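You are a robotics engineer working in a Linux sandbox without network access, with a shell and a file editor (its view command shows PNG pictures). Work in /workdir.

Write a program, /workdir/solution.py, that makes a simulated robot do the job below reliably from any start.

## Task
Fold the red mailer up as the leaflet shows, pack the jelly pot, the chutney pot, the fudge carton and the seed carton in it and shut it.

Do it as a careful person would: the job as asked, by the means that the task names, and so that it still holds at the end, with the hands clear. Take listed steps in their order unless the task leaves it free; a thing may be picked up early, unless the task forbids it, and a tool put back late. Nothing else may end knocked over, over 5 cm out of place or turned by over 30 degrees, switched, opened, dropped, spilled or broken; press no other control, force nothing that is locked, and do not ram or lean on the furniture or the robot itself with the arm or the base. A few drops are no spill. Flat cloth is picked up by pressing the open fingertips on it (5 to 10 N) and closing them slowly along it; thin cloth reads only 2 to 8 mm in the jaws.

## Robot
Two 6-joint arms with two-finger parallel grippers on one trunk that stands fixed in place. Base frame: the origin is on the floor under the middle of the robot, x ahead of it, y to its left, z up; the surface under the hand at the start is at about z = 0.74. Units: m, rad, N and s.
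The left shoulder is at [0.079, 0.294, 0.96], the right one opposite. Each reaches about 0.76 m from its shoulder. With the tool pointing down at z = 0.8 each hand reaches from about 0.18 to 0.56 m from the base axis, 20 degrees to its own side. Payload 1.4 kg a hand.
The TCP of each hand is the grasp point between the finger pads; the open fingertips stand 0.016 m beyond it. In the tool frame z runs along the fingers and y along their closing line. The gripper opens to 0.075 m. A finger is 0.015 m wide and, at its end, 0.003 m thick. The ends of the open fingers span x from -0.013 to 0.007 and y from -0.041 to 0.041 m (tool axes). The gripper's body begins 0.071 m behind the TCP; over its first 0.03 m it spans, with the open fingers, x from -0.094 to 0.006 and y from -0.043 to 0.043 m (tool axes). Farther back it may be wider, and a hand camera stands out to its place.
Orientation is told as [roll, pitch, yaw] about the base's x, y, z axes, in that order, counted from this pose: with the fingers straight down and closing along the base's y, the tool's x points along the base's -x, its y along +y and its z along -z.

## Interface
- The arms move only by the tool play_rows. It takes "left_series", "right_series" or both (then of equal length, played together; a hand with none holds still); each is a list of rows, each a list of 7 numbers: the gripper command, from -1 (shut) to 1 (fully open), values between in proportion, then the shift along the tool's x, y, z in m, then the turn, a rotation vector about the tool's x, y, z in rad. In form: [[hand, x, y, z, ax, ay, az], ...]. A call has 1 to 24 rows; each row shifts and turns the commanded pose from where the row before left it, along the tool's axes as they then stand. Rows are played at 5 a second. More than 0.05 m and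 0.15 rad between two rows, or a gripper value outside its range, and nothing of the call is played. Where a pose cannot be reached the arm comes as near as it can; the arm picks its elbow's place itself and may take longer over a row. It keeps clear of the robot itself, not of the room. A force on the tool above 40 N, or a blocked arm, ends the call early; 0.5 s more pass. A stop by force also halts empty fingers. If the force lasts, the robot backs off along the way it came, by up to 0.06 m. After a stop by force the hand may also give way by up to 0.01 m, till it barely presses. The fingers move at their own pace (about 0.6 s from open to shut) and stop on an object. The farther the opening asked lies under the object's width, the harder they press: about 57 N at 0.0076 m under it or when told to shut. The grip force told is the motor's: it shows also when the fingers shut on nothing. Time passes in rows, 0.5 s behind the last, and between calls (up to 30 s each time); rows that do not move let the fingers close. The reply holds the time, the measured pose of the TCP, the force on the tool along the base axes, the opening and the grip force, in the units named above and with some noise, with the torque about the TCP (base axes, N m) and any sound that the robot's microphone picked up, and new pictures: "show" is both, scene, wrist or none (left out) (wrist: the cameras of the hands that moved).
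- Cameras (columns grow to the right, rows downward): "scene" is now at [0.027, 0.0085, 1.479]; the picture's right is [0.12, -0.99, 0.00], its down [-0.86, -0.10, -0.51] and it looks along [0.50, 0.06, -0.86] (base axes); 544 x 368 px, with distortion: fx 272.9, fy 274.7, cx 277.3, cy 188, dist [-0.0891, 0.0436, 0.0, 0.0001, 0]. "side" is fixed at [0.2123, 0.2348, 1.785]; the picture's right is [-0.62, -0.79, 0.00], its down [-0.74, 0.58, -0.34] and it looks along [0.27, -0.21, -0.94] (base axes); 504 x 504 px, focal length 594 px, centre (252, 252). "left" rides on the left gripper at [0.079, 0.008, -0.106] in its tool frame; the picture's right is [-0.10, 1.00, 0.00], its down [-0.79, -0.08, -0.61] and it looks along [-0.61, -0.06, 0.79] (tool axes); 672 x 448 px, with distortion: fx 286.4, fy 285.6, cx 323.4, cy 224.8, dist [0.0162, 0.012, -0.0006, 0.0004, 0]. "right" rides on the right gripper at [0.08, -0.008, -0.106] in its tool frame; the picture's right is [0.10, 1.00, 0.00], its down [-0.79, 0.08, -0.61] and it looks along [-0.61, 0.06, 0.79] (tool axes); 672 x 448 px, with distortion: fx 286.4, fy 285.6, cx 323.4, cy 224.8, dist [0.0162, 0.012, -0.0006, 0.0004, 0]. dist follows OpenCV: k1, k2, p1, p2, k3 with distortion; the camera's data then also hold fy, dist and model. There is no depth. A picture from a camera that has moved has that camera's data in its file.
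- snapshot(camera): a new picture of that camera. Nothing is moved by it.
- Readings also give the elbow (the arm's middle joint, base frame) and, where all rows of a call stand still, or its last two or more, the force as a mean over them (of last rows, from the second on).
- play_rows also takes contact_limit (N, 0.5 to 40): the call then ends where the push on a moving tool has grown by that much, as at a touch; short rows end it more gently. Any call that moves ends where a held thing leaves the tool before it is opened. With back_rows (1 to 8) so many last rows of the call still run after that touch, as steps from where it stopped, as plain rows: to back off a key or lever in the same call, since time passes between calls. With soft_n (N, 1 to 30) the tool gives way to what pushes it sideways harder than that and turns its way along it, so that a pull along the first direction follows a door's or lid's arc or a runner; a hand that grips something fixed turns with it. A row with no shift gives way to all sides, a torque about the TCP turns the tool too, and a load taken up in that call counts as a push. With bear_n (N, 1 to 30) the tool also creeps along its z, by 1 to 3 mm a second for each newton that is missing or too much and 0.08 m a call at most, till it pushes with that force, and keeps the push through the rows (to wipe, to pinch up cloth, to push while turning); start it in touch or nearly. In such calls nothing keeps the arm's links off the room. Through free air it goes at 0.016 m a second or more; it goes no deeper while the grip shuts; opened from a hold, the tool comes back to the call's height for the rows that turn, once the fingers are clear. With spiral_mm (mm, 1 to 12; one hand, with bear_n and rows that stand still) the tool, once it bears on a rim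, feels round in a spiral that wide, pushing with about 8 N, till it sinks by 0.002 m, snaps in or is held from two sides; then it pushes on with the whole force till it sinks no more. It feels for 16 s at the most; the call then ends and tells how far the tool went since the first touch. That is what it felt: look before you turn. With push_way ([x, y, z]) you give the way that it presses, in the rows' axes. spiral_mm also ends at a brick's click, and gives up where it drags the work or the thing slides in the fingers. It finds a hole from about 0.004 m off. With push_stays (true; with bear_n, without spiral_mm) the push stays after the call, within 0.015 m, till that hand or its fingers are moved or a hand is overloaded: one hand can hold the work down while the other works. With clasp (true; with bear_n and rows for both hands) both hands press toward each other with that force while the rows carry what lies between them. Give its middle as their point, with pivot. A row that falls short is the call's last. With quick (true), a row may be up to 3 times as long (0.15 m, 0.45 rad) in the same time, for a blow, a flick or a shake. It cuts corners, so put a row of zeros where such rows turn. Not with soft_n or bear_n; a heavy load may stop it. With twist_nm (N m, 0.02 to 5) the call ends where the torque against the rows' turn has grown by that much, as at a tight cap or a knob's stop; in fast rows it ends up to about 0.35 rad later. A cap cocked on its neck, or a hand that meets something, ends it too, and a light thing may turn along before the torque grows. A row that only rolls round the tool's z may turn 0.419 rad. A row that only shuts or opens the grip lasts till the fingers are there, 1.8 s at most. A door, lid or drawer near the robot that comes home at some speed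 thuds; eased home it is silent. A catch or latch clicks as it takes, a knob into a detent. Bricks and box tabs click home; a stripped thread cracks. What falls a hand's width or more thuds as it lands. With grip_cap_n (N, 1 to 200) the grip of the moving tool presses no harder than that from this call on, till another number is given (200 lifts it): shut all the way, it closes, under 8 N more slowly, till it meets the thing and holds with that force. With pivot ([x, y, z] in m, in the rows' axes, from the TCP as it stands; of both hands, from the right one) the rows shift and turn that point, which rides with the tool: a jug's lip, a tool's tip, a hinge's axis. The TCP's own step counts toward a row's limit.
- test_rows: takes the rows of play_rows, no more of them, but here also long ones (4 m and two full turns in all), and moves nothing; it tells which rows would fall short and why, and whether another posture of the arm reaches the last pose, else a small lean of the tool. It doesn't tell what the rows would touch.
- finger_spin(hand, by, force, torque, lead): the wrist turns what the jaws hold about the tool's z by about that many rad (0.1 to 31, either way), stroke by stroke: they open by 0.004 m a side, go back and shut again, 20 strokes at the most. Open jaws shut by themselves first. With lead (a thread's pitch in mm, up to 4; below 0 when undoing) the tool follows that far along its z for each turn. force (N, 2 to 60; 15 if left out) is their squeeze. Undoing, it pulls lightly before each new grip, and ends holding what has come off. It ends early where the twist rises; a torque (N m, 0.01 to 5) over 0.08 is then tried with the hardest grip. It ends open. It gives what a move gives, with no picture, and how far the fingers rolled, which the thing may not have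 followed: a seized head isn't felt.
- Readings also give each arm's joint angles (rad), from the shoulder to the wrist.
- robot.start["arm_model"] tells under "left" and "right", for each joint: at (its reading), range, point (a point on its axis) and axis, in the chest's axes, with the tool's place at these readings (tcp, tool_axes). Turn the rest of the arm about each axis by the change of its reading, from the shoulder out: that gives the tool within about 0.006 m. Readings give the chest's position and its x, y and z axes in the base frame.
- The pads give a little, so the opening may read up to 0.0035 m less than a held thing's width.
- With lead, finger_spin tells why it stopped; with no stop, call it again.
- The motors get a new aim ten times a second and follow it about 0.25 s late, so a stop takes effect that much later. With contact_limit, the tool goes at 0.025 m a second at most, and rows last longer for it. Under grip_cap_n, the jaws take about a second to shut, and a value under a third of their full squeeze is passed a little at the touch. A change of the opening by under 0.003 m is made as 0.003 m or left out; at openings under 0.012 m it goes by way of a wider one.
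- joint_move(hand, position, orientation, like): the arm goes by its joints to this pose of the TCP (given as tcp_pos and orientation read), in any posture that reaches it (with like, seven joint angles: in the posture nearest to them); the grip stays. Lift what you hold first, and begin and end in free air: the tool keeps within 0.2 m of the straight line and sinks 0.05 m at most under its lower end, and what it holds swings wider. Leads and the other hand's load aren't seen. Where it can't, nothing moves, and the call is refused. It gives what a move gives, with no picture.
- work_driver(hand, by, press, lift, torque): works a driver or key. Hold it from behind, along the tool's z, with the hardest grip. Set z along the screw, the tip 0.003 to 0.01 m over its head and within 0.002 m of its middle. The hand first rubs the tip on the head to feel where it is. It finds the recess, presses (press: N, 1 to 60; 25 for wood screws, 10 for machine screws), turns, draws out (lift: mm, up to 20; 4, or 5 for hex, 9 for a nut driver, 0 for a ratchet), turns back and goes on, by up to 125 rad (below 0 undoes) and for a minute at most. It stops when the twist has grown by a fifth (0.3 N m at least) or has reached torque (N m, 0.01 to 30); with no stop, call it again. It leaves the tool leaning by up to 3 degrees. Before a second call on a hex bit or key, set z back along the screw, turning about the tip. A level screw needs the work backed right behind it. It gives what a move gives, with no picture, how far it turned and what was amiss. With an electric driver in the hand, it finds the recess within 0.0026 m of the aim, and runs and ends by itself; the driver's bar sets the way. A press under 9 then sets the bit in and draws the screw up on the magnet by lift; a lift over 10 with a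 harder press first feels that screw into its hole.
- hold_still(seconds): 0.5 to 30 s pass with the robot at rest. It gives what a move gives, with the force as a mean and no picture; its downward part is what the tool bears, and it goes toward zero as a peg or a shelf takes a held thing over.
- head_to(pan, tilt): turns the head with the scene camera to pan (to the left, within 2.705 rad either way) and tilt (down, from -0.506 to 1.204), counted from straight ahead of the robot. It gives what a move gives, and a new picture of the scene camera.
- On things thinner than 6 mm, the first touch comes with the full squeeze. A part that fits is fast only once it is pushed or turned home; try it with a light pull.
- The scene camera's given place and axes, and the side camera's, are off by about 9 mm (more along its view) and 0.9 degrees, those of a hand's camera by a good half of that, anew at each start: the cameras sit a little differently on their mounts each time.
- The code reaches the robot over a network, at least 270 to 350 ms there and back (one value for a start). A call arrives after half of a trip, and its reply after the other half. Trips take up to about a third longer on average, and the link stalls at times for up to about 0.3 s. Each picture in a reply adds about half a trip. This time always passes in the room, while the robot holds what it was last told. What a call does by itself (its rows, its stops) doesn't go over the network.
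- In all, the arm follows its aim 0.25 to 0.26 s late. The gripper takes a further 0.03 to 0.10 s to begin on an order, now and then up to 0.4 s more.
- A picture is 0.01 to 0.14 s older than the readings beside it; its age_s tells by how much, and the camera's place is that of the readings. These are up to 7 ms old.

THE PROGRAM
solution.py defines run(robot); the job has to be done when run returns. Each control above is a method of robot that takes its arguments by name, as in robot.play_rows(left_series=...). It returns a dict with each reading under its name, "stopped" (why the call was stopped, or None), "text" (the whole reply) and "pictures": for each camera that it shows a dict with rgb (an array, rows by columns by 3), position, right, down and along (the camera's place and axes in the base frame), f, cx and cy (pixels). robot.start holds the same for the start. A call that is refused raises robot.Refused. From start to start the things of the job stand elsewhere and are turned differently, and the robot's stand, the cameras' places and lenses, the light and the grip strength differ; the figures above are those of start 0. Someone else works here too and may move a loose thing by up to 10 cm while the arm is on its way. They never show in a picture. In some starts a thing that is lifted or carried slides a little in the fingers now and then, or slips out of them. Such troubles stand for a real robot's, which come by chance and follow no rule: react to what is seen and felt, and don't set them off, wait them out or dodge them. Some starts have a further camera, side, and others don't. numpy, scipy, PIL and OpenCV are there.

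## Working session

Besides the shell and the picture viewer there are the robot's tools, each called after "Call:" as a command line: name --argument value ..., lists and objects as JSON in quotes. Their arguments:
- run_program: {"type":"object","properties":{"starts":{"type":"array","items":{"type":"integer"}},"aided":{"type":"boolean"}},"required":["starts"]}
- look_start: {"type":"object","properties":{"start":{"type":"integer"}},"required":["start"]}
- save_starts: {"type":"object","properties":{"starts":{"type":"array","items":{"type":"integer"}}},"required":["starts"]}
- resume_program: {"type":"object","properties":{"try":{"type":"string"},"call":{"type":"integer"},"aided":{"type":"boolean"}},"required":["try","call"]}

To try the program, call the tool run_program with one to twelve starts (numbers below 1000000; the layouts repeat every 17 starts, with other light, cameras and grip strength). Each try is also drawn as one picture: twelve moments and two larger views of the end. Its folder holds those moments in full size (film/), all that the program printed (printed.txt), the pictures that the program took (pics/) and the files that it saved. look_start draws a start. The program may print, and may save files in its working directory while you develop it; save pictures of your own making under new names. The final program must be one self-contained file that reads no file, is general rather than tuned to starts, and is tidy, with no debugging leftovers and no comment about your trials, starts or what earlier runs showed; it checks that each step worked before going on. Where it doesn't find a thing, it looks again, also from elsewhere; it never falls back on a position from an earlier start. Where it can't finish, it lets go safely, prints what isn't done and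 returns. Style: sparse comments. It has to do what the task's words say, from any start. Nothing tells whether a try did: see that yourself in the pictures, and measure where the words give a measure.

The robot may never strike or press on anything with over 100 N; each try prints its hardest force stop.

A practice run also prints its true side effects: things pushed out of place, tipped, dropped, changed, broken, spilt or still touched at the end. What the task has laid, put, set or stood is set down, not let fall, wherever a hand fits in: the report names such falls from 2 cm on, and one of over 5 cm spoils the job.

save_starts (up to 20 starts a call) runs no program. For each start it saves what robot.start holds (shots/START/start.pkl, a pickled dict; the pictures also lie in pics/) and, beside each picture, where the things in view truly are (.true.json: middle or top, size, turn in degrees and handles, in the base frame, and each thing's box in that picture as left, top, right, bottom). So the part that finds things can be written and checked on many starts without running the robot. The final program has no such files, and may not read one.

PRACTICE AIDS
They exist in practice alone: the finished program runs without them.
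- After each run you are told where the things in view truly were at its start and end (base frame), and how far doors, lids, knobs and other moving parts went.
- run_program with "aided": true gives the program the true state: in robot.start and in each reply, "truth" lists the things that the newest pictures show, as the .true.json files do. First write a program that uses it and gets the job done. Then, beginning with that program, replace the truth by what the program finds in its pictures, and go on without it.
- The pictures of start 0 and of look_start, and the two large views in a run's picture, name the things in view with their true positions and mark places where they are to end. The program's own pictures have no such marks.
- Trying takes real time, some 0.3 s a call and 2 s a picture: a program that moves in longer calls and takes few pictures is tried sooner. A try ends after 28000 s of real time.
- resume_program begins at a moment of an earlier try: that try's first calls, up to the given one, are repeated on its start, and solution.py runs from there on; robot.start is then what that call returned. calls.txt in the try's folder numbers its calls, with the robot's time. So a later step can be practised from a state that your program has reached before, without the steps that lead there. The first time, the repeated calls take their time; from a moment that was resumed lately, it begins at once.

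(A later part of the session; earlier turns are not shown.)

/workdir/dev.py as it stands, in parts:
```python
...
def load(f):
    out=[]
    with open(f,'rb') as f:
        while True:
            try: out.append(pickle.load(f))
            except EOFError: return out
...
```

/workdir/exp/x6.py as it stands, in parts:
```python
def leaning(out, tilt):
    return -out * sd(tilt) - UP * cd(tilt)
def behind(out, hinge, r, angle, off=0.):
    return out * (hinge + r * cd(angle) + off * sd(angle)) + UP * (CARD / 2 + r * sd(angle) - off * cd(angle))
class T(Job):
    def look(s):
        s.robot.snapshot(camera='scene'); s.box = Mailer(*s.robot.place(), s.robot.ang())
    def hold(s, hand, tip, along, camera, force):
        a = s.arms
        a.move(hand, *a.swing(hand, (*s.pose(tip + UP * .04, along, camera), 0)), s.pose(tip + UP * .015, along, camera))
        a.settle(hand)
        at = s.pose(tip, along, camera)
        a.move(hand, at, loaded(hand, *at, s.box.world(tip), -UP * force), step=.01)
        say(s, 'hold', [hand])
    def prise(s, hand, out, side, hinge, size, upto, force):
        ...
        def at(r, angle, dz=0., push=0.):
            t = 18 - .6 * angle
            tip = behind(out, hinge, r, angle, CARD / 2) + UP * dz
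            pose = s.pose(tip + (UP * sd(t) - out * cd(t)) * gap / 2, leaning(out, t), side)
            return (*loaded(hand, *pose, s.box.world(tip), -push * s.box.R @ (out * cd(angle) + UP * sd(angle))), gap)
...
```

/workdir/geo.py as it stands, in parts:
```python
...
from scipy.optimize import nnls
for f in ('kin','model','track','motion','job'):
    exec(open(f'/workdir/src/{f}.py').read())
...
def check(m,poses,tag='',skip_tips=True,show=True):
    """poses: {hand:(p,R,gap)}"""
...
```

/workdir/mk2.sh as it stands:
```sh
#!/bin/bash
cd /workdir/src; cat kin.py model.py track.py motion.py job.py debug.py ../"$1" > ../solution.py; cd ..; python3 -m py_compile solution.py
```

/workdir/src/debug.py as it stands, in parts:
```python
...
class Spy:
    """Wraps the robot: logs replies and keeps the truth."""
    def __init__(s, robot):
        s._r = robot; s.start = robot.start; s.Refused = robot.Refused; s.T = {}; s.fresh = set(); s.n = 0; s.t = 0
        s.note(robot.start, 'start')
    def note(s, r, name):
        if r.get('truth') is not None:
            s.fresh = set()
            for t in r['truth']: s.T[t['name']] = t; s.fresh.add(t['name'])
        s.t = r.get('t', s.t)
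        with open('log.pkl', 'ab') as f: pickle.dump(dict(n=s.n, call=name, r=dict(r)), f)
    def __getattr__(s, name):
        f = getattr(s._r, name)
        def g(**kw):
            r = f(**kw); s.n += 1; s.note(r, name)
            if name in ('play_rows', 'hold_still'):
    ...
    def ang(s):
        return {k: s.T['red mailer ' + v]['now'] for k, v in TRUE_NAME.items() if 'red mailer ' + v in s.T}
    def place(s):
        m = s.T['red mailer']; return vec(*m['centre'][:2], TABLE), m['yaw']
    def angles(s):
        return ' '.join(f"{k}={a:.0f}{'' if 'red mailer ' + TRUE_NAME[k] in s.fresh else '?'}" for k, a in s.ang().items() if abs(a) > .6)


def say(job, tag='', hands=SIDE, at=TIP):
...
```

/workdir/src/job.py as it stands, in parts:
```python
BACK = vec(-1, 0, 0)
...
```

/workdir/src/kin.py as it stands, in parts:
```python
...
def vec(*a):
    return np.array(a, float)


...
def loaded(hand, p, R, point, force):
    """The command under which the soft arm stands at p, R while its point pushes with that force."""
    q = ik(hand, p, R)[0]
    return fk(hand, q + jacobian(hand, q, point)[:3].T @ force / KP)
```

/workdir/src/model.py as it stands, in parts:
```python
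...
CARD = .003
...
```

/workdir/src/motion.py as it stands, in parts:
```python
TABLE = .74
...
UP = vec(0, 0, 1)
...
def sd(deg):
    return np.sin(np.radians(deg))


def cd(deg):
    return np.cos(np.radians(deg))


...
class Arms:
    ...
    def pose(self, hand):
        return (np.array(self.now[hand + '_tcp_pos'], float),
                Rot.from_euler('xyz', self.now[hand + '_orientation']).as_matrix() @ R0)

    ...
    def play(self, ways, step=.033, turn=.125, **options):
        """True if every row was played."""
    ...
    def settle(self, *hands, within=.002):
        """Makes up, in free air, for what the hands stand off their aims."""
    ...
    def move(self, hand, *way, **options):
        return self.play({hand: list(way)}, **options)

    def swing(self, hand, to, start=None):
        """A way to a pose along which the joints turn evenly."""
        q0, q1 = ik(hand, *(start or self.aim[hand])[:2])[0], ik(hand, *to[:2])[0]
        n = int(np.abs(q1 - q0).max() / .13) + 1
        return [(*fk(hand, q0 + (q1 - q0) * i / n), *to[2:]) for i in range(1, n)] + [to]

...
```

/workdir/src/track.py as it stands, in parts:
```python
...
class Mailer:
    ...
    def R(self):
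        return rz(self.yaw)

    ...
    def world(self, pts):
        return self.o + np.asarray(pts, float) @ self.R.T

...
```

Call:
resume_program --try "runs/022_start9" --call 18 --aided true

```text
start 9: the program ran to its end; ended at 68 s after 12 calls; force stops 0; side effects: gift mailer is still touched; picture: runs/030_start9/film.png
truly, at the start (base frame, m): red mailer middle [0.377, -0.114, 0.741], turned -80.0 degrees; jelly pot middle [0.328, 0.328, 0.756], turned -15.0 degrees; red mailer inside top [0.381, -0.114, 0.743], turned -80.0 degrees; chutney pot middle [0.538, 0.393, 0.756], turned 62.0 degrees; fudge carton middle [0.326, -0.467, 0.75], turned 87.0 degrees; seed carton middle [0.398, -0.538, 0.749], turned -38.0 degrees; red mailer left front ear middle [0.27, -0.005, 0.741], turned to -0.0 degrees (shut 90.0, open 0.0); red mailer left wall top middle [0.349, 0.048, 0.741], turned to 0.0 degrees (shut 90.0, open 0.0); red mailer left inner wall middle [0.343, 0.079, 0.741], turned to 0.0 degrees (shut 90.0, open 0.0); red mailer left outer wall middle [0.354, 0.016, 0.741], turned to -0.0 degrees (shut 90.0, open 0.0); red mailer front wall middle [0.291, -0.13, 0.741], turned to 0.0 degrees (shut 90.0, open 0.0); red mailer left back ear middle [0.441, 0.025, 0.741], turned to 0.0 degrees (shut 90.0, open 0.0); red mailer right front ear middle [0.314, -0.253, 0.741], turned to -0.0 degrees (shut 90.0, open 0.0); red mailer right outer wall middle [0.4, -0.245, 0.741], turned to -0.0 degrees (shut 90.0, open 0.0); red mailer right wall top middle [0.406, -0.277, 0.741], turned to 0.0 degrees (shut 90.0, open 0.0); red mailer right inner wall middle [0.412, -0.308, 0.741], turned to 0.0 degrees (shut 90.0, open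 0.0)
truly, at the end (base frame, m): red mailer middle [0.392, 0.017, 0.741], turned -177.0 degrees; jelly pot middle [0.328, 0.328, 0.756], turned -15.0 degrees; red mailer inside top [0.392, 0.013, 0.743], turned -177.0 degrees; chutney pot middle [0.538, 0.393, 0.756], turned 62.0 degrees; fudge carton middle [0.326, -0.467, 0.75], turned 87.0 degrees; seed carton middle [0.398, -0.538, 0.749], turned -38.0 degrees; red mailer front wall middle [0.387, 0.105, 0.742], turned to 0.2 degrees (shut 90.0, open 0.0); red mailer back wall middle [0.396, -0.071, 0.741], turned to -0.0 degrees (shut 90.0, open 0.0); red mailer right outer wall middle [0.26, 0.01, 0.742], turned to 0.0 degrees (shut 90.0, open 0.0); red mailer right front ear middle [0.262, 0.097, 0.742], turned to 0.1 degrees (shut 90.0, open 0.0); red mailer left outer wall middle [0.524, 0.024, 0.742], turned to 0.1 degrees (shut 90.0, open 0.0); red mailer left front ear middle [0.513, 0.11, 0.742], turned to 0.1 degrees (shut 90.0, open 0.0); red mailer tuck flap middle [0.405, -0.24, 0.747], turned to 0.3 degrees (shut 90.0, open 0.0); red mailer lid middle [0.401, -0.157, 0.744], turned to 2.2 degrees (shut 90.0, open 0.0); red mailer right wall top middle [0.227, 0.009, 0.742], turned to 0.2 degrees (shut 90.0, open 0.0); red mailer left wall top middle [0.557, 0.026, 0.742], turned to 0.2 degrees (shut 90.0, open 0.0)
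truly, parts that move: red mailer left front ear turns from 90 (shut) to 0 (open) degrees: -0 at the start, -0 to 0.1 on the way, 0.1 at the end; red mailer left wall top turns from 90 (shut) to 0 (open) degrees: 0 at the start, 0 to 0.2 on the way, 0.2 at the end; red mailer left inner wall turns from 90 (shut) to 0 (open) degrees: 0 at the start, 0 to 0 on the way, 0 at the end; red mailer left outer wall turns from 90 (shut) to 0 (open) degrees: -0 at the start, -0 to 0.1 on the way, 0.1 at the end; red mailer front wall turns from 90 (shut) to 0 (open) degrees: 0 at the start, 0 to 0.2 on the way, 0.2 at the end; red mailer left back ear turns from 90 (shut) to 0 (open) degrees: 0 at the start, 0 to 0.4 on the way, 0.4 at the end; red mailer right front ear turns from 90 (shut) to 0 (open) degrees: -0 at the start, -0 to 0.1 on the way, 0.1 at the end; red mailer right outer wall turns from 90 (shut) to 0 (open) degrees: -0 at the start, -0 to -0 on the way, 0 at the end
#5 hold l[ -3 -30  -2] F[ -0.1   0.6 -14.8] g0 | M[0 0 1] y0 t0 | 
#10 push r[ -3 248  10] F[ 0.1 -2.8 -3.6] g70 | M[0 0 1] y0 t0 | 
#11 up r[ -2 199 112] F[ 0.2 -3.3 -0.3] g70 | M[0 0 1] y0 t0 | lid=2 wingL=1
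#12 off r[  0 239 129] F[ 0.1 -0.2  1.4] g70 | M[0 0 1] y0 t0 | lid=2 wingL=1?
```

```bash
cd /workdir && sed -i 's/t = 18 - .6 \* angle/t = 16 - 1.3 * angle/' exp/x6.py && ./mk2.sh exp/x6.py
```

```text
(no output)
```

Call:
resume_program --try "runs/022_start9" --call 18 --aided true

```text
start 9: the program ran to its end; ended at 91 s after 23 calls; force stops 0; side effects: gift mailer is still touched; picture: runs/031_start9/film.png
truly, at the start (base frame, m): red mailer middle [0.377, -0.114, 0.741], turned -80.0 degrees; jelly pot middle [0.328, 0.328, 0.756], turned -15.0 degrees; red mailer inside top [0.381, -0.114, 0.743], turned -80.0 degrees; chutney pot middle [0.538, 0.393, 0.756], turned 62.0 degrees; fudge carton middle [0.326, -0.467, 0.75], turned 87.0 degrees; seed carton middle [0.398, -0.538, 0.749], turned -38.0 degrees; red mailer left front ear middle [0.27, -0.005, 0.741], turned to -0.0 degrees (shut 90.0, open 0.0); red mailer left wall top middle [0.349, 0.048, 0.741], turned to 0.0 degrees (shut 90.0, open 0.0); red mailer left inner wall middle [0.343, 0.079, 0.741], turned to 0.0 degrees (shut 90.0, open 0.0); red mailer left outer wall middle [0.354, 0.016, 0.741], turned to -0.0 degrees (shut 90.0, open 0.0); red mailer front wall middle [0.291, -0.13, 0.741], turned to 0.0 degrees (shut 90.0, open 0.0); red mailer left back ear middle [0.441, 0.025, 0.741], turned to 0.0 degrees (shut 90.0, open 0.0); red mailer right front ear middle [0.314, -0.253, 0.741], turned to -0.0 degrees (shut 90.0, open 0.0); red mailer right outer wall middle [0.4, -0.245, 0.741], turned to -0.0 degrees (shut 90.0, open 0.0); red mailer right wall top middle [0.406, -0.277, 0.741], turned to 0.0 degrees (shut 90.0, open 0.0); red mailer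 right inner wall middle [0.412, -0.308, 0.741], turned to 0.0 degrees (shut 90.0, open 0.0)
truly, at the end (base frame, m): red mailer middle [0.392, 0.018, 0.741], turned -177.0 degrees; jelly pot middle [0.328, 0.328, 0.756], turned -15.0 degrees; red mailer inside top [0.392, 0.014, 0.743], turned -177.0 degrees; chutney pot middle [0.538, 0.393, 0.756], turned 62.0 degrees; fudge carton middle [0.326, -0.467, 0.75], turned 87.0 degrees; seed carton middle [0.398, -0.538, 0.749], turned -38.0 degrees; red mailer front wall middle [0.387, 0.106, 0.742], turned to 0.2 degrees (shut 90.0, open 0.0); red mailer back wall middle [0.397, -0.07, 0.741], turned to -0.0 degrees (shut 90.0, open 0.0); red mailer lid middle [0.402, -0.156, 0.745], turned to 4.0 degrees (shut 90.0, open 0.0); red mailer right outer wall middle [0.26, 0.01, 0.742], turned to 0.1 degrees (shut 90.0, open 0.0); red mailer right front ear middle [0.261, 0.097, 0.742], turned to 0.1 degrees (shut 90.0, open 0.0); red mailer left outer wall middle [0.525, 0.026, 0.742], turned to 0.0 degrees (shut 90.0, open 0.0); red mailer left front ear middle [0.513, 0.112, 0.742], turned to 0.1 degrees (shut 90.0, open 0.0); red mailer tuck flap middle [0.407, -0.238, 0.752], turned to 1.3 degrees (shut 90.0, open 0.0); red mailer right lid wing middle [0.289, -0.164, 0.746], turned to 0.3 degrees (shut 90.0, open 0.0); red mailer right wall top middle [0.228, 0.008, 0.742], turned to 0.2 degrees (shut 90.0, open 0.0)
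truly, parts that move: red mailer left front ear turns from 90 (shut) to 0 (open) degrees: -0 at the start, -0 to 0.1 on the way, 0.1 at the end; red mailer left wall top turns from 90 (shut) to 0 (open) degrees: 0 at the start, 0 to 0.2 on the way, 0.2 at the end; red mailer left inner wall turns from 90 (shut) to 0 (open) degrees: 0 at the start, 0 to 0 on the way, 0 at the end; red mailer left outer wall turns from 90 (shut) to 0 (open) degrees: -0 at the start, -0 to -0 on the way, 0 at the end; red mailer front wall turns from 90 (shut) to 0 (open) degrees: 0 at the start, 0 to 0.3 on the way, 0.2 at the end; red mailer left back ear turns from 90 (shut) to 0 (open) degrees: 0 at the start, 0 to 0.4 on the way, 0.3 at the end; red mailer right front ear turns from 90 (shut) to 0 (open) degrees: -0 at the start, -0 to 0.1 on the way, 0.1 at the end; red mailer right outer wall turns from 90 (shut) to 0 (open) degrees: -0 at the start, -0 to 0.1 on the way, 0.1 at the end
#5 hold l[ -3 -30  -2] F[ -0.    1.  -15.1] g0 | M[0 0 1] y0 t0 | 
#10 push r[ -2 250   8] F[-0.1 -3.1 -3.2] g70 | M[0 0 1] y0 t0 | 
#11 up r[ -5 216  97] F[ 0.8 -5.8 -1.4] g71 | M[0 0 1] y0 t0 | back=13 lid=20 tuck=5
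#12 off r[  1 243 115] F[ 0.  -0.4  0.5] g70 | M[0 0 1] y0 t0 | lid=3
#13 under r[ -7 278   0] F[ 0.3 -9.3 -3.1] g0 | M[0 0 1] y0 t0 | lid=1
#14 th15 l[ -3 -30  -2] F[  0.1   1.2 -15.6] g0 r[ -7 274  27] F[ 0.1 -9.7  0.4] g0 | M[ 0 -1  1] y0 t0 | lid=10 tuck=1
#15 th35 l[ -3 -30  -2] F[  0.1   1.2 -15.6] g0 r[  1 200  94] F[-0.2  0.5  0.4] g0 | M[ 0 -1  1] y0 t0 | lid=4 tuck=1
#16 th55 l[ -3 -30  -2] F[  0.1   1.2 -15.6] g0 r[  1 149 121] F[-0.4 -0.2  0. ] g0 | M[ 0 -1  1] y0 t0 | lid=4 tuck=1
#17 th75 l[ -3 -30  -2] F[  0.1   1.2 -15.6] g0 r[  3  94 116] F[-0.5  0.1 -0.1] g0 | M[ 0 -1  1] y0 t0 | lid=4 tuck=1?
#18 th100 l[ -3 -30  -2] F[  0.1   1.2 -15.6] g0 r[  2  46 102] F[-0.3  0.3  0.4] g0 | M[ 0 -1  1] y0 t0 | lid=4 tuck=1?
#19 th120 l[ -3 -30  -2] F[  0.1   1.2 -15.6] g0 r[ 3 17 84] F[-0.2  0.8  1.3] g0 | M[ 0 -1  1] y0 t0 | lid=4? tuck=1?
#20 th130 l[ -3 -30  -2] F[  0.1   1.2 -15.6] g0 r[ 3  6 72] F[-0.4  0.1  0.4] g0 | M[ 0 -1  1] y0 t0 | lid=4? tuck=1?
#21 th140 l[ -3 -30  -2] F[  0.1   1.2 -15.6] g0 r[ 2 -1 59] F[-0.2  0.7  1.8] g0 | M[ 0 -1  1] y0 t0 | lid=4? tuck=1?
#22 th150 l[ -3 -30  -2] F[  0.1   1.2 -15.6] g0 r[ 1 -9 48] F[-0.1 -0.2 -0.3] g0 | M[ 0 -1  1] y0 t0 | lid=4? tuck=1?
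#23 rel l[ -3 -30  -2] F[  0.1   1.2 -15.6] g0 r[  3 142 113] F[-0.6  0.6  0.7] g0 | M[ 0 -1  1] y0 t0 | lid=4 tuck=1
```

```bash
cd /workdir && python3 - <<'EOF'
s=open('exp/x6.py').read()
b=s.index("def run")
s=s[:b]+'''    def pad(s, out, side, tip, tilt, gap=.07):
        return (*s.pose(tip + (UP * sd(tilt) - out * cd(tilt)) * gap / 2, leaning(out, tilt), side), gap)
def run(robot):
    j = T(Spy(robot)); a = j.arms; j.look()
    near = U * np.sign(j.box.R.T @ BACK)[0]; f, b = 'left', 'right'
    j.hold(f, vec(0, -.025, CARD), leaning(-V, 47), near, 17); j.look()
    j.prise(b, V, near, .059, .2255, 35, 6)
    if j.robot.ang()['back'] + j.robot.ang()['lid'] < 2: return
    a.move(b, j.pad(V, near, V * .31 + UP * .03, 48), j.pad(V, near, V * .303 + UP * .012, 48)); a.settle(b)
    a.move(b, j.pad(V, near, V * .303 - UP * .0, 48), j.pad(V, near, V * .25 - UP * .0, 48), step=.008); say(j, 'under', [b])
    for th, t in ((20, 48), (45, 45), (70, 35), (100, 15)):
        a.move(b, *[j.pad(V, near, behind(V, .059, .19, x, .003), t) for x in (th - 12, th)], step=.02); say(j, f'th{th}', [b])
    a.move(b, *[j.pad(V, near, behind(V, .059, r, x, .003), t) for r, x, t in ((.19, 80, 25), (.19, 55, 40), (.26, 45, 45))], step=.02, show='scene'); say(j, 'out', [b])
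    a.move(b, (*j.pose(behind(V, .059, .25, 25), leaning(V, 55), near), 0), j.pose(behind(V, .059, .13, 30), leaning(V, 55), near)); say(j, 'in', [b])
    for th, r, t in ((55, .11, 55), (75, .1, 52), (100, .09, 42), (120, .085, 30), (130, .08, 25), (140, .08, 15), (150, .08, 15)):
        a.move(b, j.pose(behind(V, .059, r, th, .005), leaning(V, t), near), step=.012, turn=.08, show='scene' if th in (140,) else 'none'); say(j, f'th{th}')
    a.move(b, j.pose(behind(V, .059, .1, 100, .005), leaning(V, 40), near), j.pose(behind(V, .059, .14, 55, .005), leaning(V, 55), near), step=.015, show='scene'); say(j, 'rel')
'''
open('exp/x6.py','w').write(s)
EOF
./mk2.sh exp/x6.py
```

```text
(no output)
```

Call:
resume_program --try "runs/022_start9" --call 18 --aided true

```text
start 9: the program ran to its end; ended at 105 s after 30 calls; force stops 0; side effects: gift mailer is still touched; picture: runs/032_start9/film.png
truly, at the start (base frame, m): red mailer middle [0.377, -0.114, 0.741], turned -80.0 degrees; jelly pot middle [0.328, 0.328, 0.756], turned -15.0 degrees; red mailer inside top [0.381, -0.114, 0.743], turned -80.0 degrees; chutney pot middle [0.538, 0.393, 0.756], turned 62.0 degrees; fudge carton middle [0.326, -0.467, 0.75], turned 87.0 degrees; seed carton middle [0.398, -0.538, 0.749], turned -38.0 degrees; red mailer left front ear middle [0.27, -0.005, 0.741], turned to -0.0 degrees (shut 90.0, open 0.0); red mailer left wall top middle [0.349, 0.048, 0.741], turned to 0.0 degrees (shut 90.0, open 0.0); red mailer left inner wall middle [0.343, 0.079, 0.741], turned to 0.0 degrees (shut 90.0, open 0.0); red mailer left outer wall middle [0.354, 0.016, 0.741], turned to -0.0 degrees (shut 90.0, open 0.0); red mailer front wall middle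 [0.291, -0.13, 0.741], turned to 0.0 degrees (shut 90.0, open 0.0); red mailer left back ear middle [0.441, 0.025, 0.741], turned to 0.0 degrees (shut 90.0, open 0.0); red mailer right front ear middle [0.314, -0.253, 0.741], turned to -0.0 degrees (shut 90.0, open 0.0); red mailer right outer wall middle [0.4, -0.245, 0.741], turned to -0.0 degrees (shut 90.0, open 0.0); red mailer right wall top middle [0.406, -0.277, 0.741], turned to 0.0 degrees (shut 90.0, open 0.0); red mailer right inner wall middle [0.412, -0.308, 0.741], turned to 0.0 degrees (shut 90.0, open 0.0)
truly, at the end (base frame, m): red mailer middle [0.392, 0.017, 0.741], turned -177.0 degrees; jelly pot middle [0.328, 0.328, 0.756], turned -15.0 degrees; red mailer inside top [0.392, 0.013, 0.743], turned -177.0 degrees; chutney pot middle [0.538, 0.393, 0.756], turned 62.0 degrees; fudge carton middle [0.326, -0.467, 0.75], turned 87.0 degrees; seed carton middle [0.398, -0.538, 0.749], turned -38.0 degrees; red mailer front wall middle [0.387, 0.105, 0.742], turned to 0.1 degrees (shut 90.0, open 0.0); red mailer lid middle [0.397, -0.076, 0.851], turned to 9.6 degrees (shut 90.0, open 0.0); red mailer tuck flap middle [0.398, -0.094, 0.932], turned to 1.1 degrees (shut 90.0, open 0.0); red mailer back wall middle [0.396, -0.053, 0.769], turned to 67.9 degrees (shut 90.0, open 0.0); red mailer left lid wing middle [0.51, -0.071, 0.853], turned to 0.4 degrees (shut 90.0, open 0.0); red mailer right lid wing middle [0.284, -0.082, 0.853], turned to 0.2 degrees (shut 90.0, open 0.0); red mailer right front ear middle [0.262, 0.097, 0.742], turned to 0.1 degrees (shut 90.0, open 0.0); red mailer right outer wall middle [0.26, 0.01, 0.741], turned to 0.0 degrees (shut 90.0, open 0.0); red mailer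 left front ear middle [0.513, 0.11, 0.742], turned to 0.1 degrees (shut 90.0, open 0.0); red mailer left outer wall middle [0.524, 0.024, 0.741], turned to 0.0 degrees (shut 90.0, open 0.0)
truly, parts that move: red mailer left front ear turns from 90 (shut) to 0 (open) degrees: -0 at the start, -0 to 0.1 on the way, 0.1 at the end; red mailer left wall top turns from 90 (shut) to 0 (open) degrees: 0 at the start, 0 to 0.2 on the way, 0.2 at the end; red mailer left inner wall turns from 90 (shut) to 0 (open) degrees: 0 at the start, 0 to 0 on the way, 0 at the end; red mailer left outer wall turns from 90 (shut) to 0 (open) degrees: -0 at the start, -0 to -0 on the way, 0 at the end; red mailer front wall turns from 90 (shut) to 0 (open) degrees: 0 at the start, 0 to 0.1 on the way, 0.1 at the end; red mailer left back ear turns from 90 (shut) to 0 (open) degrees: 0 at the start, 0 to 0.4 on the way, 0.4 at the end; red mailer right front ear turns from 90 (shut) to 0 (open) degrees: -0 at the start, -0 to 0.1 on the way, 0.1 at the end; red mailer right outer wall turns from 90 (shut) to 0 (open) degrees: -0 at the start, -0 to -0 on the way, 0 at the end
#5 hold l[ -3 -30  -2] F[ -0.    1.  -15.1] g0 | M[0 0 1] y0 t0 | 
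#10 push r[  0 248   8] F[-0.4 -2.4 -0.8] g70 | M[0 0 1] y0 t0 | 
#11 up r[ -3 208 107] F[ 0.7 -5.2 -2.3] g70 | M[0 0 1] y0 t0 | back=13 lid=26 tuck=5
#12 off r[  2 234 127] F[ 0.   0.1 -0.4] g70 | M[0 0 1] y0 t0 | lid=5
#16 under r[ -2 227  25] F[ 0.3 -0.2 -0. ] g70 | M[0 0 1] y0 t0 | lid=9
#17 th20 r[ -1 214  87] F[0.1 1.  1.1] g70 | M[0 0 1] y0 t0 | back=9 lid=17 tuck=2
#18 th45 r[ -2 173 154] F[0.5 0.2 1.4] g70 | M[0 0 1] y0 t0 | back=27 lid=23 tuck=3
#19 th70 r[ -4 103 197] F[ 0.5 -1.1  0.6] g70 | M[0 0 1] y0 t0 | back=51 lid=23 tuck=3
#20 th100 r[ -3  -1 202] F[ 0.3 -2.9 -5.5] g70 | M[0 0 1] y0 t0 | back=82 lid=22 tuck=3
#21 out r[ -1 220 209] F[-0.3 -0.5 -0.4] g70 | M[0 0 1] y0 t0 | back=35 lid=22? tuck=1
#22 in r[ -4 171  64] F[ 0.3  0.2 -0.1] g0 | M[0 0 1] y0 t0 | back=35 lid=9 tuck=1
#23 th55 l[ -3 -30  -2] F[  0.    0.7 -15.2] g0 r[ -3 128  89] F[ 0.3 -1.  -0.8] g0 | M[0 0 1] y0 t0 | back=48 lid=11 tuck=1
#24 th75 l[ -3 -30  -2] F[  0.    0.7 -15.2] g0 r[-1 94 94] F[-0.3 -2.2 -0.4] g0 | M[0 0 1] y0 t0 | back=64 lid=11 tuck=1
#25 th100 l[ -3 -30  -2] F[  0.    0.7 -15.2] g0 r[-2 53 91] F[ 0.1 -1.8 -0.2] g0 | M[0 0 1] y0 t0 | back=87 lid=13 tuck=1
#26 th120 l[ -3 -30  -2] F[  0.    0.7 -15.3] g0 r[-3 26 80] F[ 0.  -2.5 -2.2] g0 | M[0 0 1] y0 t0 | back=106 lid=13 tuck=1
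#27 th130 l[ -3 -30  -2] F[  0.1   0.7 -15.3] g0 r[-3 12 74] F[-0.1 -1.8 -3. ] g0 | M[0 0 1] y0 t0 | back=117 lid=13 tuck=1
#28 th140 l[ -3 -30  -2] F[  0.1   0.7 -15.3] g0 r[-3  0 66] F[-0.  -0.9 -2.9] g0 | M[0 0 1] y0 t0 | back=128 lid=13 tuck=1
  >>#29 ['the left forearm leant on something, up to 6 N']
#29 th150 l[ -3 -30  -2] F[  0.1   1.  -15.6] g0 r[-2 -4 63] F[-0.3 -3.4 -8. ] g0 | M[0 0 1] y0 t0 | back=133 lid=6 tuck=1
#30 rel l[ -3 -30  -2] F[  0.1   1.  -15.6] g0 r[ -1 143 115] F[-0.   0.3  0.4] g0 | M[0 0 1] y0 t0 | back=68 lid=10 tuck=1
```

```bash
cd /workdir
tail -8 runs/032_start9/calls.txt | cut -c1-150
python3 - <<'EOF'
s=open('exp/x6.py').read()
b=s.index("def run")
s=s[:b]+'''def run(robot):
    j = T(Spy(robot)); a = j.arms; j.look()
    near = U * np.sign(j.box.R.T @ BACK)[0]; f, b = 'left', 'right'
    def at(th, r=.08, t=20): return j.pose(behind(V, .059, r, th, .005), leaning(V, t), near)
    def back():
        a.move(b, at(100, .09, 40), at(60, .12, 55), step=.02); say(j, 'rel', [b])
    a.move(f, j.pose(vec(0, -.05, .02), leaning(-V, 50), near), j.pose(vec(0, -.16, .03), leaning(-V, 50), near)); say(j, 'off')
    for wait in (0, 5, 20):
        a.move(b, at(100, .09, 40), at(125, .08, 25), at(145), at(160, .075, 10), step=.015); say(j, 'max', [b])
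        if wait: a.now = j.robot.hold_still(seconds=wait); say(j, f'wait{wait}', [b])
        back()
    a.now = j.robot.hold_still(seconds=10); say(j, f'end', [b])
'''
open('exp/x7.py','w').write(s)
EOF
./mk2.sh exp/x7.py
```

```text
41 92.0 s play_rows
42 93.7 s play_rows
43 95.4 s play_rows
44 96.8 s play_rows
45 98.1 s play_rows
46 99.5 s play_rows
47 101.0 s play_rows
48 104.5 s play_rows
```

Call:
resume_program --try "runs/032_start9" --call 48 --aided true

```text
start 9: the program ran to its end; ended at 163 s after 11 calls; force stops 0; side effects: gift mailer is still touched; gift mailer front is still touched; picture: runs/033_start9/film.png
truly, at the start (base frame, m): red mailer middle [0.377, -0.114, 0.741], turned -80.0 degrees; jelly pot middle [0.328, 0.328, 0.756], turned -15.0 degrees; red mailer inside top [0.381, -0.114, 0.743], turned -80.0 degrees; chutney pot middle [0.538, 0.393, 0.756], turned 62.0 degrees; fudge carton middle [0.326, -0.467, 0.75], turned 87.0 degrees; seed carton middle [0.398, -0.538, 0.749], turned -38.0 degrees; red mailer left front ear middle [0.27, -0.005, 0.741], turned to -0.0 degrees (shut 90.0, open 0.0); red mailer left wall top middle [0.349, 0.048, 0.741], turned to 0.0 degrees (shut 90.0, open 0.0); red mailer left inner wall middle [0.343, 0.079, 0.741], turned to 0.0 degrees (shut 90.0, open 0.0); red mailer left outer wall middle [0.354, 0.016, 0.741], turned to -0.0 degrees (shut 90.0, open 0.0); red mailer front wall middle [0.291, -0.13, 0.741], turned to 0.0 degrees (shut 90.0, open 0.0); red mailer left back ear middle [0.441, 0.025, 0.741], turned to 0.0 degrees (shut 90.0, open 0.0); red mailer right front ear middle [0.314, -0.253, 0.741], turned to -0.0 degrees (shut 90.0, open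 0.0); red mailer right outer wall middle [0.4, -0.245, 0.741], turned to -0.0 degrees (shut 90.0, open 0.0); red mailer right wall top middle [0.406, -0.277, 0.741], turned to 0.0 degrees (shut 90.0, open 0.0); red mailer right inner wall middle [0.412, -0.308, 0.741], turned to 0.0 degrees (shut 90.0, open 0.0)
truly, at the end (base frame, m): red mailer middle [0.371, 0.14, 0.741], turned -179.0 degrees; jelly pot middle [0.328, 0.328, 0.756], turned -15.0 degrees; red mailer inside top [0.371, 0.136, 0.743], turned -179.0 degrees; chutney pot middle [0.538, 0.393, 0.756], turned 62.0 degrees; fudge carton middle [0.326, -0.467, 0.75], turned 87.0 degrees; seed carton middle [0.398, -0.538, 0.749], turned -38.0 degrees; red mailer front wall middle [0.369, 0.228, 0.742], turned to 0.3 degrees (shut 90.0, open 0.0); red mailer right front ear middle [0.243, 0.224, 0.742], turned to 0.1 degrees (shut 90.0, open 0.0); red mailer right outer wall middle [0.238, 0.137, 0.741], turned to -0.0 degrees (shut 90.0, open 0.0); red mailer back wall middle [0.372, 0.07, 0.769], turned to 67.8 degrees (shut 90.0, open 0.0); red mailer left front ear middle [0.495, 0.229, 0.742], turned to 0.3 degrees (shut 90.0, open 0.0); red mailer right wall top middle [0.206, 0.137, 0.741], turned to 0.0 degrees (shut 90.0, open 0.0); red mailer left outer wall middle [0.503, 0.143, 0.742], turned to 0.0 degrees (shut 90.0, open 0.0); red mailer lid middle [0.373, 0.046, 0.851], turned to 9.1 degrees (shut 90.0, open 0.0); red mailer tuck flap middle [0.373, 0.028, 0.932], turned to 1.0 degrees (shut 90.0, open 0.0); red mailer right back ear middle [0.246, 0.068, 0.767], turned to -0.0 degrees (shut 90.0, open 0.0)
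truly, parts that move: red mailer left front ear turns from 90 (shut) to 0 (open) degrees: -0 at the start, -0 to 0.3 on the way, 0.3 at the end; red mailer left wall top turns from 90 (shut) to 0 (open) degrees: 0 at the start, 0 to 0.2 on the way, 0.2 at the end; red mailer left inner wall turns from 90 (shut) to 0 (open) degrees: 0 at the start, 0 to 0 on the way, 0 at the end; red mailer left outer wall turns from 90 (shut) to 0 (open) degrees: -0 at the start, -0 to -0 on the way, 0 at the end; red mailer front wall turns from 90 (shut) to 0 (open) degrees: 0 at the start, 0 to 0.4 on the way, 0.3 at the end; red mailer left back ear turns from 90 (shut) to 0 (open) degrees: 0 at the start, 0 to 0.4 on the way, -0 at the end; red mailer right front ear turns from 90 (shut) to 0 (open) degrees: -0 at the start, -0 to 0.1 on the way, 0.1 at the end; red mailer right outer wall turns from 90 (shut) to 0 (open) degrees: -0 at the start, -0 to -0 on the way, -0 at the end
#2 off l[  28 -179    7] F[-4.2 -2.8 16.7] g0 r[ -2 143 116] F[-0.4 -0.6 -0.5] g0 | M[  15 -120    2] y-2 t0 | back=63 lid=8 tuck=1
#3 max r[-18 -22  60] F[ 1.  -1.4 -9.7] g0 | M[  15 -120    1] y-2 t0 | back=73 lid=12 tuck=1 wingL=2
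#4 rel r[  1 125 100] F[-0.  -1.3 -1.1] g0 | M[  15 -121    1] y-2 t0 | back=62 lid=9 tuck=1 wingL=2?
#5 max r[-1 -7 33] F[ 0.  -0.3 -1.3] g0 | M[  16 -122    1] y-2 t0 | back=71 lid=9 tuck=1
#6 wait5 r[-1 -8 33] F[ 0.1 -0.3 -1.4] g0 | M[  16 -122    1] y-2 t0 | back=71 lid=9 tuck=1
#7 rel r[  4 126  99] F[-0.5 -1.5 -1.2] g0 | M[  16 -123    1] y-2 t0 | back=68 lid=9 tuck=1
#8 max r[-2 -7 33] F[ 0.2 -0.7 -2.9] g0 | M[  16 -123    1] y-2 t0 | back=70 lid=9 tuck=1
#9 wait20 r[-2 -8 33] F[ 0.1 -0.5 -2.6] g0 | M[  15 -124    1] y-2 t0 | back=70 lid=9 tuck=1
#10 rel r[  3 124  99] F[ 0.1 -0.4 -0.5] g0 | M[  15 -124    1] y-2 t0 | back=68 lid=9 tuck=1
#11 end r[  2 125  99] F[-0.1 -1.1 -1.1] g0 | M[  15 -124    1] y-2 t0 | back=68 lid=9 tuck=1
```

```bash
cd /workdir && python3 - <<'EOF'
s=open('src/debug.py').read()
s=s.replace("s.n = 0; s.t = 0\n","s.n = 0; s.t = 0; s.job = None\n")
s=s.replace("        with open('log.pkl', 'ab') as f: pickle.dump(dict(n=s.n, call=name, r=dict(r)), f)\n",
"""        with open('log.pkl', 'ab') as f: pickle.dump(dict(n=s.n, call=name, r=dict(r)), f)
        if s.job:
            a = s.job.arms; keep = {k: (v.__dict__ if isinstance(v, Mailer) else v) for k, v in s.job.__dict__.items() if k not in ('robot', 'arms')}
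            with open('state.pkl', 'ab') as f: pickle.dump(dict(t=s.t, n=s.n, arms=(a.aim, a.sent, a.lead, a.gap), T=s.T, job=keep), f)
""")
s+='''

def begin(cls, robot, *runs):
    j = cls(Spy(robot)); j.robot.job = j
    for run in runs:
        with open(f'/workdir/runs/{run}/state.pkl', 'rb') as f:
            while f.peek(1):
                d = pickle.load(f)
                if abs(d['t'] - robot.start['t']) < .06:
                    j.arms.aim, j.arms.sent, j.arms.lead, j.arms.gap = d['arms']; j.robot.T = {**d['T'], **j.robot.T}
                    for k, v in d['job'].items():
                        if isinstance(v, dict) and 'yaw' in v and 'ang' in v: v = Mailer(v['o'], v['yaw'], v['ang'])
                        setattr(j, k, v)
                    return j
    if runs: print('STATE NOT FOUND')
    return j
'''
open('src/debug.py','w').write(s)
s=open('exp/x6.py').read()
s=s.replace("j = T(Spy(robot))","j = begin(T, robot)")
s=s.replace("(70, 35), (100, 15))","(70, 35), (90, 25))").replace("(120, .085, 30), (130, .08, 25), (140, .08, 15), (150, .08, 15))","(115, .085, 30))")
a=s.index("    a.move(b, j.pose(behind(V, .059, .1, 100")
s=s[:a]+'''    def at(th, r=.08, t=20): return j.pose(behind(V, .059, r, th, .005), leaning(V, t), near)
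    def back():
        a.move(b, at(100, .09, 40), at(60, .12, 55), step=.02); say(j, 'rel', [b])
    back()
    a.move(f, j.pose(vec(0, -.025, .02), leaning(-V, 47), near), j.pose(vec(0, -.05, .04), leaning(-V, 47), near), j.pose(vec(0, -.17, .04), leaning(-V, 50), near)); say(j, 'off')
    a.move(f, j.pose(vec(0, -.13, .015), leaning(-V, 50), near), j.pose(vec(0, -.12, -.002), leaning(-V, 50), near)); say(j, 'block')
    for wait in (0, 5, 20):
        a.move(b, at(100, .08, 40), at(125, .07, 25), at(145, .07), at(165, .07, 10), step=.015); say(j, 'max', [b])
        if wait: a.now = j.robot.hold_still(seconds=wait); say(j, f'wait{wait}', [b])
        back()
    a.now = j.robot.hold_still(seconds=10); say(j, f'end', [b])
'''
open('exp/x7.py','w').write(s)
EOF
./mk2.sh exp/x7.py
```

```text
(no output)
```

Call:
resume_program --try "runs/022_start9" --call 18 --aided true

```text
start 9: the program ran to its end; ended at 155 s after 36 calls; force stops 0; side effects: gift mailer front is still touched; picture: runs/034_start9/film.png
truly, at the start (base frame, m): red mailer middle [0.377, -0.114, 0.741], turned -80.0 degrees; jelly pot middle [0.328, 0.328, 0.756], turned -15.0 degrees; red mailer inside top [0.381, -0.114, 0.743], turned -80.0 degrees; chutney pot middle [0.538, 0.393, 0.756], turned 62.0 degrees; fudge carton middle [0.326, -0.467, 0.75], turned 87.0 degrees; seed carton middle [0.398, -0.538, 0.749], turned -38.0 degrees; red mailer left front ear middle [0.27, -0.005, 0.741], turned to -0.0 degrees (shut 90.0, open 0.0); red mailer left wall top middle [0.349, 0.048, 0.741], turned to 0.0 degrees (shut 90.0, open 0.0); red mailer left inner wall middle [0.343, 0.079, 0.741], turned to 0.0 degrees (shut 90.0, open 0.0); red mailer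 left outer wall middle [0.354, 0.016, 0.741], turned to -0.0 degrees (shut 90.0, open 0.0); red mailer front wall middle [0.291, -0.13, 0.741], turned to 0.0 degrees (shut 90.0, open 0.0); red mailer left back ear middle [0.441, 0.025, 0.741], turned to 0.0 degrees (shut 90.0, open 0.0); red mailer right front ear middle [0.314, -0.253, 0.741], turned to -0.0 degrees (shut 90.0, open 0.0); red mailer right outer wall middle [0.4, -0.245, 0.741], turned to -0.0 degrees (shut 90.0, open 0.0); red mailer right wall top middle [0.406, -0.277, 0.741], turned to 0.0 degrees (shut 90.0, open 0.0); red mailer right inner wall middle [0.412, -0.308, 0.741], turned to 0.0 degrees (shut 90.0, open 0.0)
truly, at the end (base frame, m): red mailer middle [0.391, 0.023, 0.741], turned -177.0 degrees; jelly pot middle [0.328, 0.328, 0.756], turned -15.0 degrees; red mailer inside top [0.391, 0.019, 0.743], turned -177.0 degrees; chutney pot middle [0.538, 0.393, 0.756], turned 62.0 degrees; fudge carton middle [0.326, -0.467, 0.75], turned 87.0 degrees; seed carton middle [0.398, -0.538, 0.749], turned -38.0 degrees; red mailer front wall middle [0.386, 0.111, 0.741], turned to -0.0 degrees (shut 90.0, open 0.0); red mailer lid middle [0.394, -0.039, 0.857], turned to 7.8 degrees (shut 90.0, open 0.0); red mailer back wall middle [0.394, -0.038, 0.771], turned to 84.8 degrees (shut 90.0, open 0.0); red mailer tuck flap middle [0.394, -0.035, 0.939], turned to -0.1 degrees (shut 90.0, open 0.0); red mailer right front ear middle [0.26, 0.103, 0.742], turned to 0.1 degrees (shut 90.0, open 0.0); red mailer left front ear middle [0.512, 0.116, 0.742], turned to 0.1 degrees (shut 90.0, open 0.0); red mailer right lid wing middle [0.281, -0.044, 0.858], turned to 0.2 degrees (shut 90.0,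 open 0.0); red mailer left lid wing middle [0.507, -0.032, 0.858], turned to 0.4 degrees (shut 90.0, open 0.0); red mailer right back ear middle [0.268, -0.045, 0.769], turned to -0.5 degrees (shut 90.0, open 0.0); red mailer left back ear middle [0.52, -0.032, 0.769], turned to -0.5 degrees (shut 90.0, open 0.0)
truly, parts that move: red mailer left front ear turns from 90 (shut) to 0 (open) degrees: -0 at the start, -0 to 0.1 on the way, 0.1 at the end; red mailer left wall top turns from 90 (shut) to 0 (open) degrees: 0 at the start, 0 to 0.2 on the way, 0.2 at the end; red mailer left inner wall turns from 90 (shut) to 0 (open) degrees: 0 at the start, 0 to 0 on the way, 0 at the end; red mailer left outer wall turns from 90 (shut) to 0 (open) degrees: -0 at the start, -0 to 0.1 on the way, 0.1 at the end; red mailer front wall turns from 90 (shut) to 0 (open) degrees: 0 at the start, 0 to 0.1 on the way, -0 at the end; red mailer left back ear turns from 90 (shut) to 0 (open) degrees: 0 at the start, -13.7 to 0.4 on the way, -0.5 at the end; red mailer right front ear turns from 90 (shut) to 0 (open) degrees: -0 at the start, -0 to 0.1 on the way, 0.1 at the end; red mailer right outer wall turns from 90 (shut) to 0 (open) degrees: -0 at the start, -0 to -0 on the way, 0 at the end
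#5 hold l[ -3 -29  -2] F[  0.2   0.5 -15.1] g0 | M[0 0 1] y0 t0 | 
#9 push r[  0 247   8] F[-0.2 -2.   0. ] g70 | M[0 0 1] y0 t0 | 
#10 up r[ -1 185  97] F[ 0.4 -1.3 -1.7] g70 | M[0 0 1] y0 t0 | lid=4
#11 off r[  3 232 124] F[-0.  -0.2  0.9] g70 | M[0 0 1] y0 t0 | lid=4
#14 under r[  0 229  25] F[ 0.5 -0.6 -0.3] g70 | M[0 0 1] y0 t0 | lid=7
#15 th20 r[  4 214  85] F[0.1 1.3 1.5] g70 | M[0 0 1] y0 t0 | back=10 lid=16 tuck=2
#16 th45 r[  2 173 152] F[-0.3 -0.3  0.4] g70 | M[0 0 1] y0 t0 | back=28 lid=20 tuck=3
#17 th70 r[  0 102 199] F[-0.3 -1.6 -0.7] g70 | M[0 0 1] y0 t0 | back=54 lid=20 tuck=3
#18 th90 r[  0  34 205] F[ 0.  -0.7 -0.4] g70 | M[0 0 1] y0 t0 | back=74 lid=19 tuck=3
#19 out r[  1 217 206] F[0.1 2.  1.7] g70 | M[0 0 1] y0 t0 | back=30 lid=19? tuck=1
#20 in r[ -1 174  72] F[ 0.3 -2.3 -2.7] g0 | M[0 0 1] y0 t0 | back=31 lid=10 tuck=1
#21 th55 l[ -3 -29  -2] F[  0.1   0.5 -15.4] g0 r[  1 124  93] F[ 0.3  0.5 -0.9] g0 | M[0 0 1] y0 t0 | back=50 lid=10
#22 th75 l[ -3 -29  -2] F[  0.1   0.5 -15.4] g0 r[ 0 93 92] F[ 0.2 -1.1 -0.6] g0 | M[0 0 1] y0 t0 | back=64 lid=10
#23 th100 l[ -3 -29  -2] F[  0.1   0.5 -15.4] g0 r[ 3 53 87] F[ 0.2 -0.6 -0.3] g0 | M[0 0 1] y0 t0 | back=88 lid=11
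#24 th115 l[ -3 -29  -2] F[  0.1   0.5 -15.4] g0 r[ 2 33 80] F[-0.2 -1.4 -0.9] g0 | M[0 0 1] y0 t0 | back=103 lid=11
#25 rel r[  4 122 102] F[0.2 1.7 0.8] g0 | M[0 0 1] y0 t0 | back=55 lid=8
#26 off l[  -3 -168   45] F[-0.2 -0.5 -0.1] g0 r[  4 122 102] F[0.2 1.7 0.8] g0 | M[ 0 -1  1] y0 t0 | back=55 lid=8
#27 block l[  -3 -118    4] F[-0.  -0.3 -0.7] g0 r[  4 122 102] F[0.2 1.7 0.8] g0 | M[ 0 -2  1] y0 t0 | back=54 lid=8
#28 max r[ 2  0 45] F[-0.7 -2.9 -8.1] g0 | M[ 0 -7  1] y0 t0 | back=138 lid=10 bearR=-3 bearL=-3
#29 rel r[  4 121 100] F[0.5 2.2 0.8] g0 | M[ 1 -7  2] y0 t0 | back=68 lid=8 bearR=-1 bearL=-1
#30 max r[ 2 -4 47] F[-0.8 -2.  -6.8] g0 | M[ 1 -7  1] y0 t0 | back=139 lid=12 bearR=-4 bearL=-4
#31 wait5 r[ 2 -5 45] F[-0.8 -1.7 -5.7] g0 | M[ 1 -7  1] y0 t0 | back=141 lid=12 bearR=-10 bearL=-10
#32 rel r[  5 123 101] F[-0.1  0.9  0.3] g0 | M[ 1 -6  1] y0 t0 | back=82 lid=8
#33 max r[ 2 -3 46] F[-0.7 -2.6 -8.5] g0 | M[ 1 -6  1] y0 t0 | back=139 lid=12 bearR=-4 bearL=-4
#34 wait20 r[ 2 -5 43] F[-0.7 -2.1 -7.1] g0 | M[ 1 -6  1] y0 t0 | back=142 lid=12 bearR=-14 bearL=-14
#35 rel r[  5 123 100] F[0.  1.  0.3] g0 | M[ 1 -6  1] y0 t0 | back=85 lid=8
#36 end r[  4 123 100] F[0.  0.9 0.2] g0 | M[ 1 -6  1] y0 t0 | back=85 lid=8
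```

```bash
cd /workdir
cat > src/fold.py <<'EOF'


def leaning(out, tilt):
    """The direction of fingers that come from the side `out`, tilted from the vertical."""
    return -out * sd(tilt) - UP * cd(tilt)


def behind(out, hinge, r, angle, off=0.):
    """A point at r from a hinge of the base, off behind a wall that stands at this angle."""
    return out * (hinge + r * cd(angle) + off * sd(angle)) + UP * (CARD / 2 + r * sd(angle) - off * cd(angle))


class Folding(Job):
    def pad(self, out, side, tip, tilt, gap=.07):
        """The open hand with its outer fingertip at tip."""
        return (*self.pose(tip + (UP * sd(tilt) - out * cd(tilt)) * gap / 2, leaning(out, tilt), side), gap)

    def hold(self, hand, tip, along, camera, force=17, via=()):
        a = self.arms
        first, *rest_ = [self.pose(p, along, camera) for p in (*via, tip + UP * .04, tip + UP * .015)]
        a.move(hand, *a.swing(hand, (*first, 0)), *rest_)
        a.settle(hand)
        at = self.pose(tip, along, camera)
        a.move(hand, at, loaded(hand, *at, self.box.world(tip), -UP * force), step=.01)
        say(self, 'hold', [hand])  #D

    def prise(self, hand, out, side, hinge, size, upto, force, shift=0 * UP):
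        """Lifts a flat flap by friction on its edge till its creases keep it off the table."""
        a = self.arms

        def at(r, angle, dz=0., along=0., down=0.):
            tip = behind(out, hinge, r, angle, CARD / 2) + UP * dz + shift
            p, R, gap = self.pad(out, side, tip, 16 - 1.3 * angle)
            push = -along * (out * cd(angle) + UP * sd(angle)) - down * UP
            return (*loaded(hand, p, R, self.box.world(tip), self.box.R @ push), gap)

        a.move(hand, *a.swing(hand, at(size + .012, 0, .04)), at(size + .012, 0, .012))
        a.settle(hand)
        a.move(hand, at(size + .012, 0, down=3), at(size - .012, 0, down=3), at(size - .005, 0, along=force, down=4), step=.006)
        say(self, 'push', [hand])  #D
        a.move(hand, *[at(size - .005, x, along=force) for x in np.linspace(0, upto, 9)], step=.012)
        say(self, 'up', [hand])  #D
        a.now = self.robot.hold_still(seconds=3)
        say(self, 'wait', [hand])  #D
        a.move(hand, at(size + .025, upto), step=.02)
        say(self, 'off', [hand])  #D
EOF
sed -i 's/job.py debug.py/job.py fold.py debug.py/' mk2.sh && sed -i "s/'motion','job')/'motion','job','fold')/" geo.py
cat >> src/debug.py <<'EOF'


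class T(Folding):
    def look(s):
        s.robot.snapshot(camera='scene'); s.box = Mailer(*s.robot.place(), s.robot.ang())
EOF
cat > exp/x8.py <<'EOF'
def run(robot):
    j = begin(T, robot, '034_start9'); a = j.arms
    near = U * np.sign(j.box.R.T @ BACK)[0]; f, b = 'left', 'right'
    a.play({f: [j.pose(vec(0, -.2, .06), leaning(-V, 40), near)], b: [j.pose(vec(0, .16, .15), leaning(V, 40), near), j.pose(vec(0, .14, .27), -UP - .3 * near, near)]}); j.look()
    j.hold(b, vec(0, 0, CARD) + near * .02, -UP - .15 * near, near, via=[vec(0, -.02, .27) + near * .02, vec(0, -.02, .06) + near * .02]); j.look()
    j.prise(f, -V, near, .059, .0575, 28, 9, -near * .035)
    j.look(); print(j.robot.angles())
EOF
./mk2.sh exp/x8.py
cat > t2.py <<'EOF'
from geo import *
m=Mailer((.391,.023,TABLE),-177,{'back':85,'lid':8}); near=U
j=Folding.__new__(Folding); j.box=m
for tip in (vec(0,.14,.27),vec(.02,-.02,.27),vec(.02,-.02,.15),vec(.02,-.02,.06),vec(.02,0,.003)):
    check(m,{'right':j.pose(tip,-UP-.15*near,near)},str(tip))
hold=j.pose(vec(.02,0,.003),-UP-.15*near,near)
for ang in (0,14,28):
    m.ang['front']=ang
    check(m,{'right':hold,'left':j.pad(-V,near,behind(-V,.059,.0575,ang)-near*.035,16-1.3*ang)},f'prise{ang}')
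for ang in (20,60,100,135):
    m.ang['front']=ang
    check(m,{'right':hold,'left':j.pose(behind(-V,.059,.045,ang,.005)-near*.035,leaning(-V,55),near)},f'fold{ang}')
EOF
python3 t2.py
```

```text
[0.   0.14 0.27] | r room 0.02(J4) body 214 tab 340 fingB-tuck 100 
[ 0.02 -0.02  0.27] | r room -0.48(J4) body 200 tab 340 fingA-tuck 93 
[ 0.02 -0.02  0.15] | r room 0.27(J4) body 106 tab 220 body-tuck 29 
[ 0.02 -0.02  0.06] | r room 0.59(J4) body 83 tab 130 arm-tuck 22 
[0.02  0.    0.003] | r room 0.80(J4) body 84 tab 73 arm-tuck 0 
prise0 | r room 0.80(J4) body 84 tab 73 arm-tuck 0 | l room 0.91(J4) body 153 tab 63 fingB-front 23 | hh 0
prise14 | r room 0.80(J4) body 84 tab 73 arm-tuck 0 | l room 0.65(J4) body 156 tab 84 fingB-front 23 | hh 0
prise28 | r room 0.80(J4) body 84 tab 73 arm-tuck 0 | l room 0.29(J4) body 158 tab 62 arm-tuck 6 | hh 0
fold20 | r room 0.80(J4) body 84 tab 73 arm-tuck 0 | l room 0.58(J5) body 149 tab 17 fingA-front 10 | hh 88
fold60 | r room 0.80(J4) body 84 tab 73 arm-tuck 0 | l room 0.59(J5) body 149 tab 42 fingA-front 14 | hh 58
fold100 | r room 0.80(J4) body 84 tab 73 arm-tuck 0 | l room 0.61(J5) body 151 tab 51 fingA-front 22 | hh 30
fold135 | r room 0.80(J4) body 84 tab 73 arm-tuck 0 | l room 0.63(J5) body 152 tab 41 fingB-front 26 | hh 15
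```

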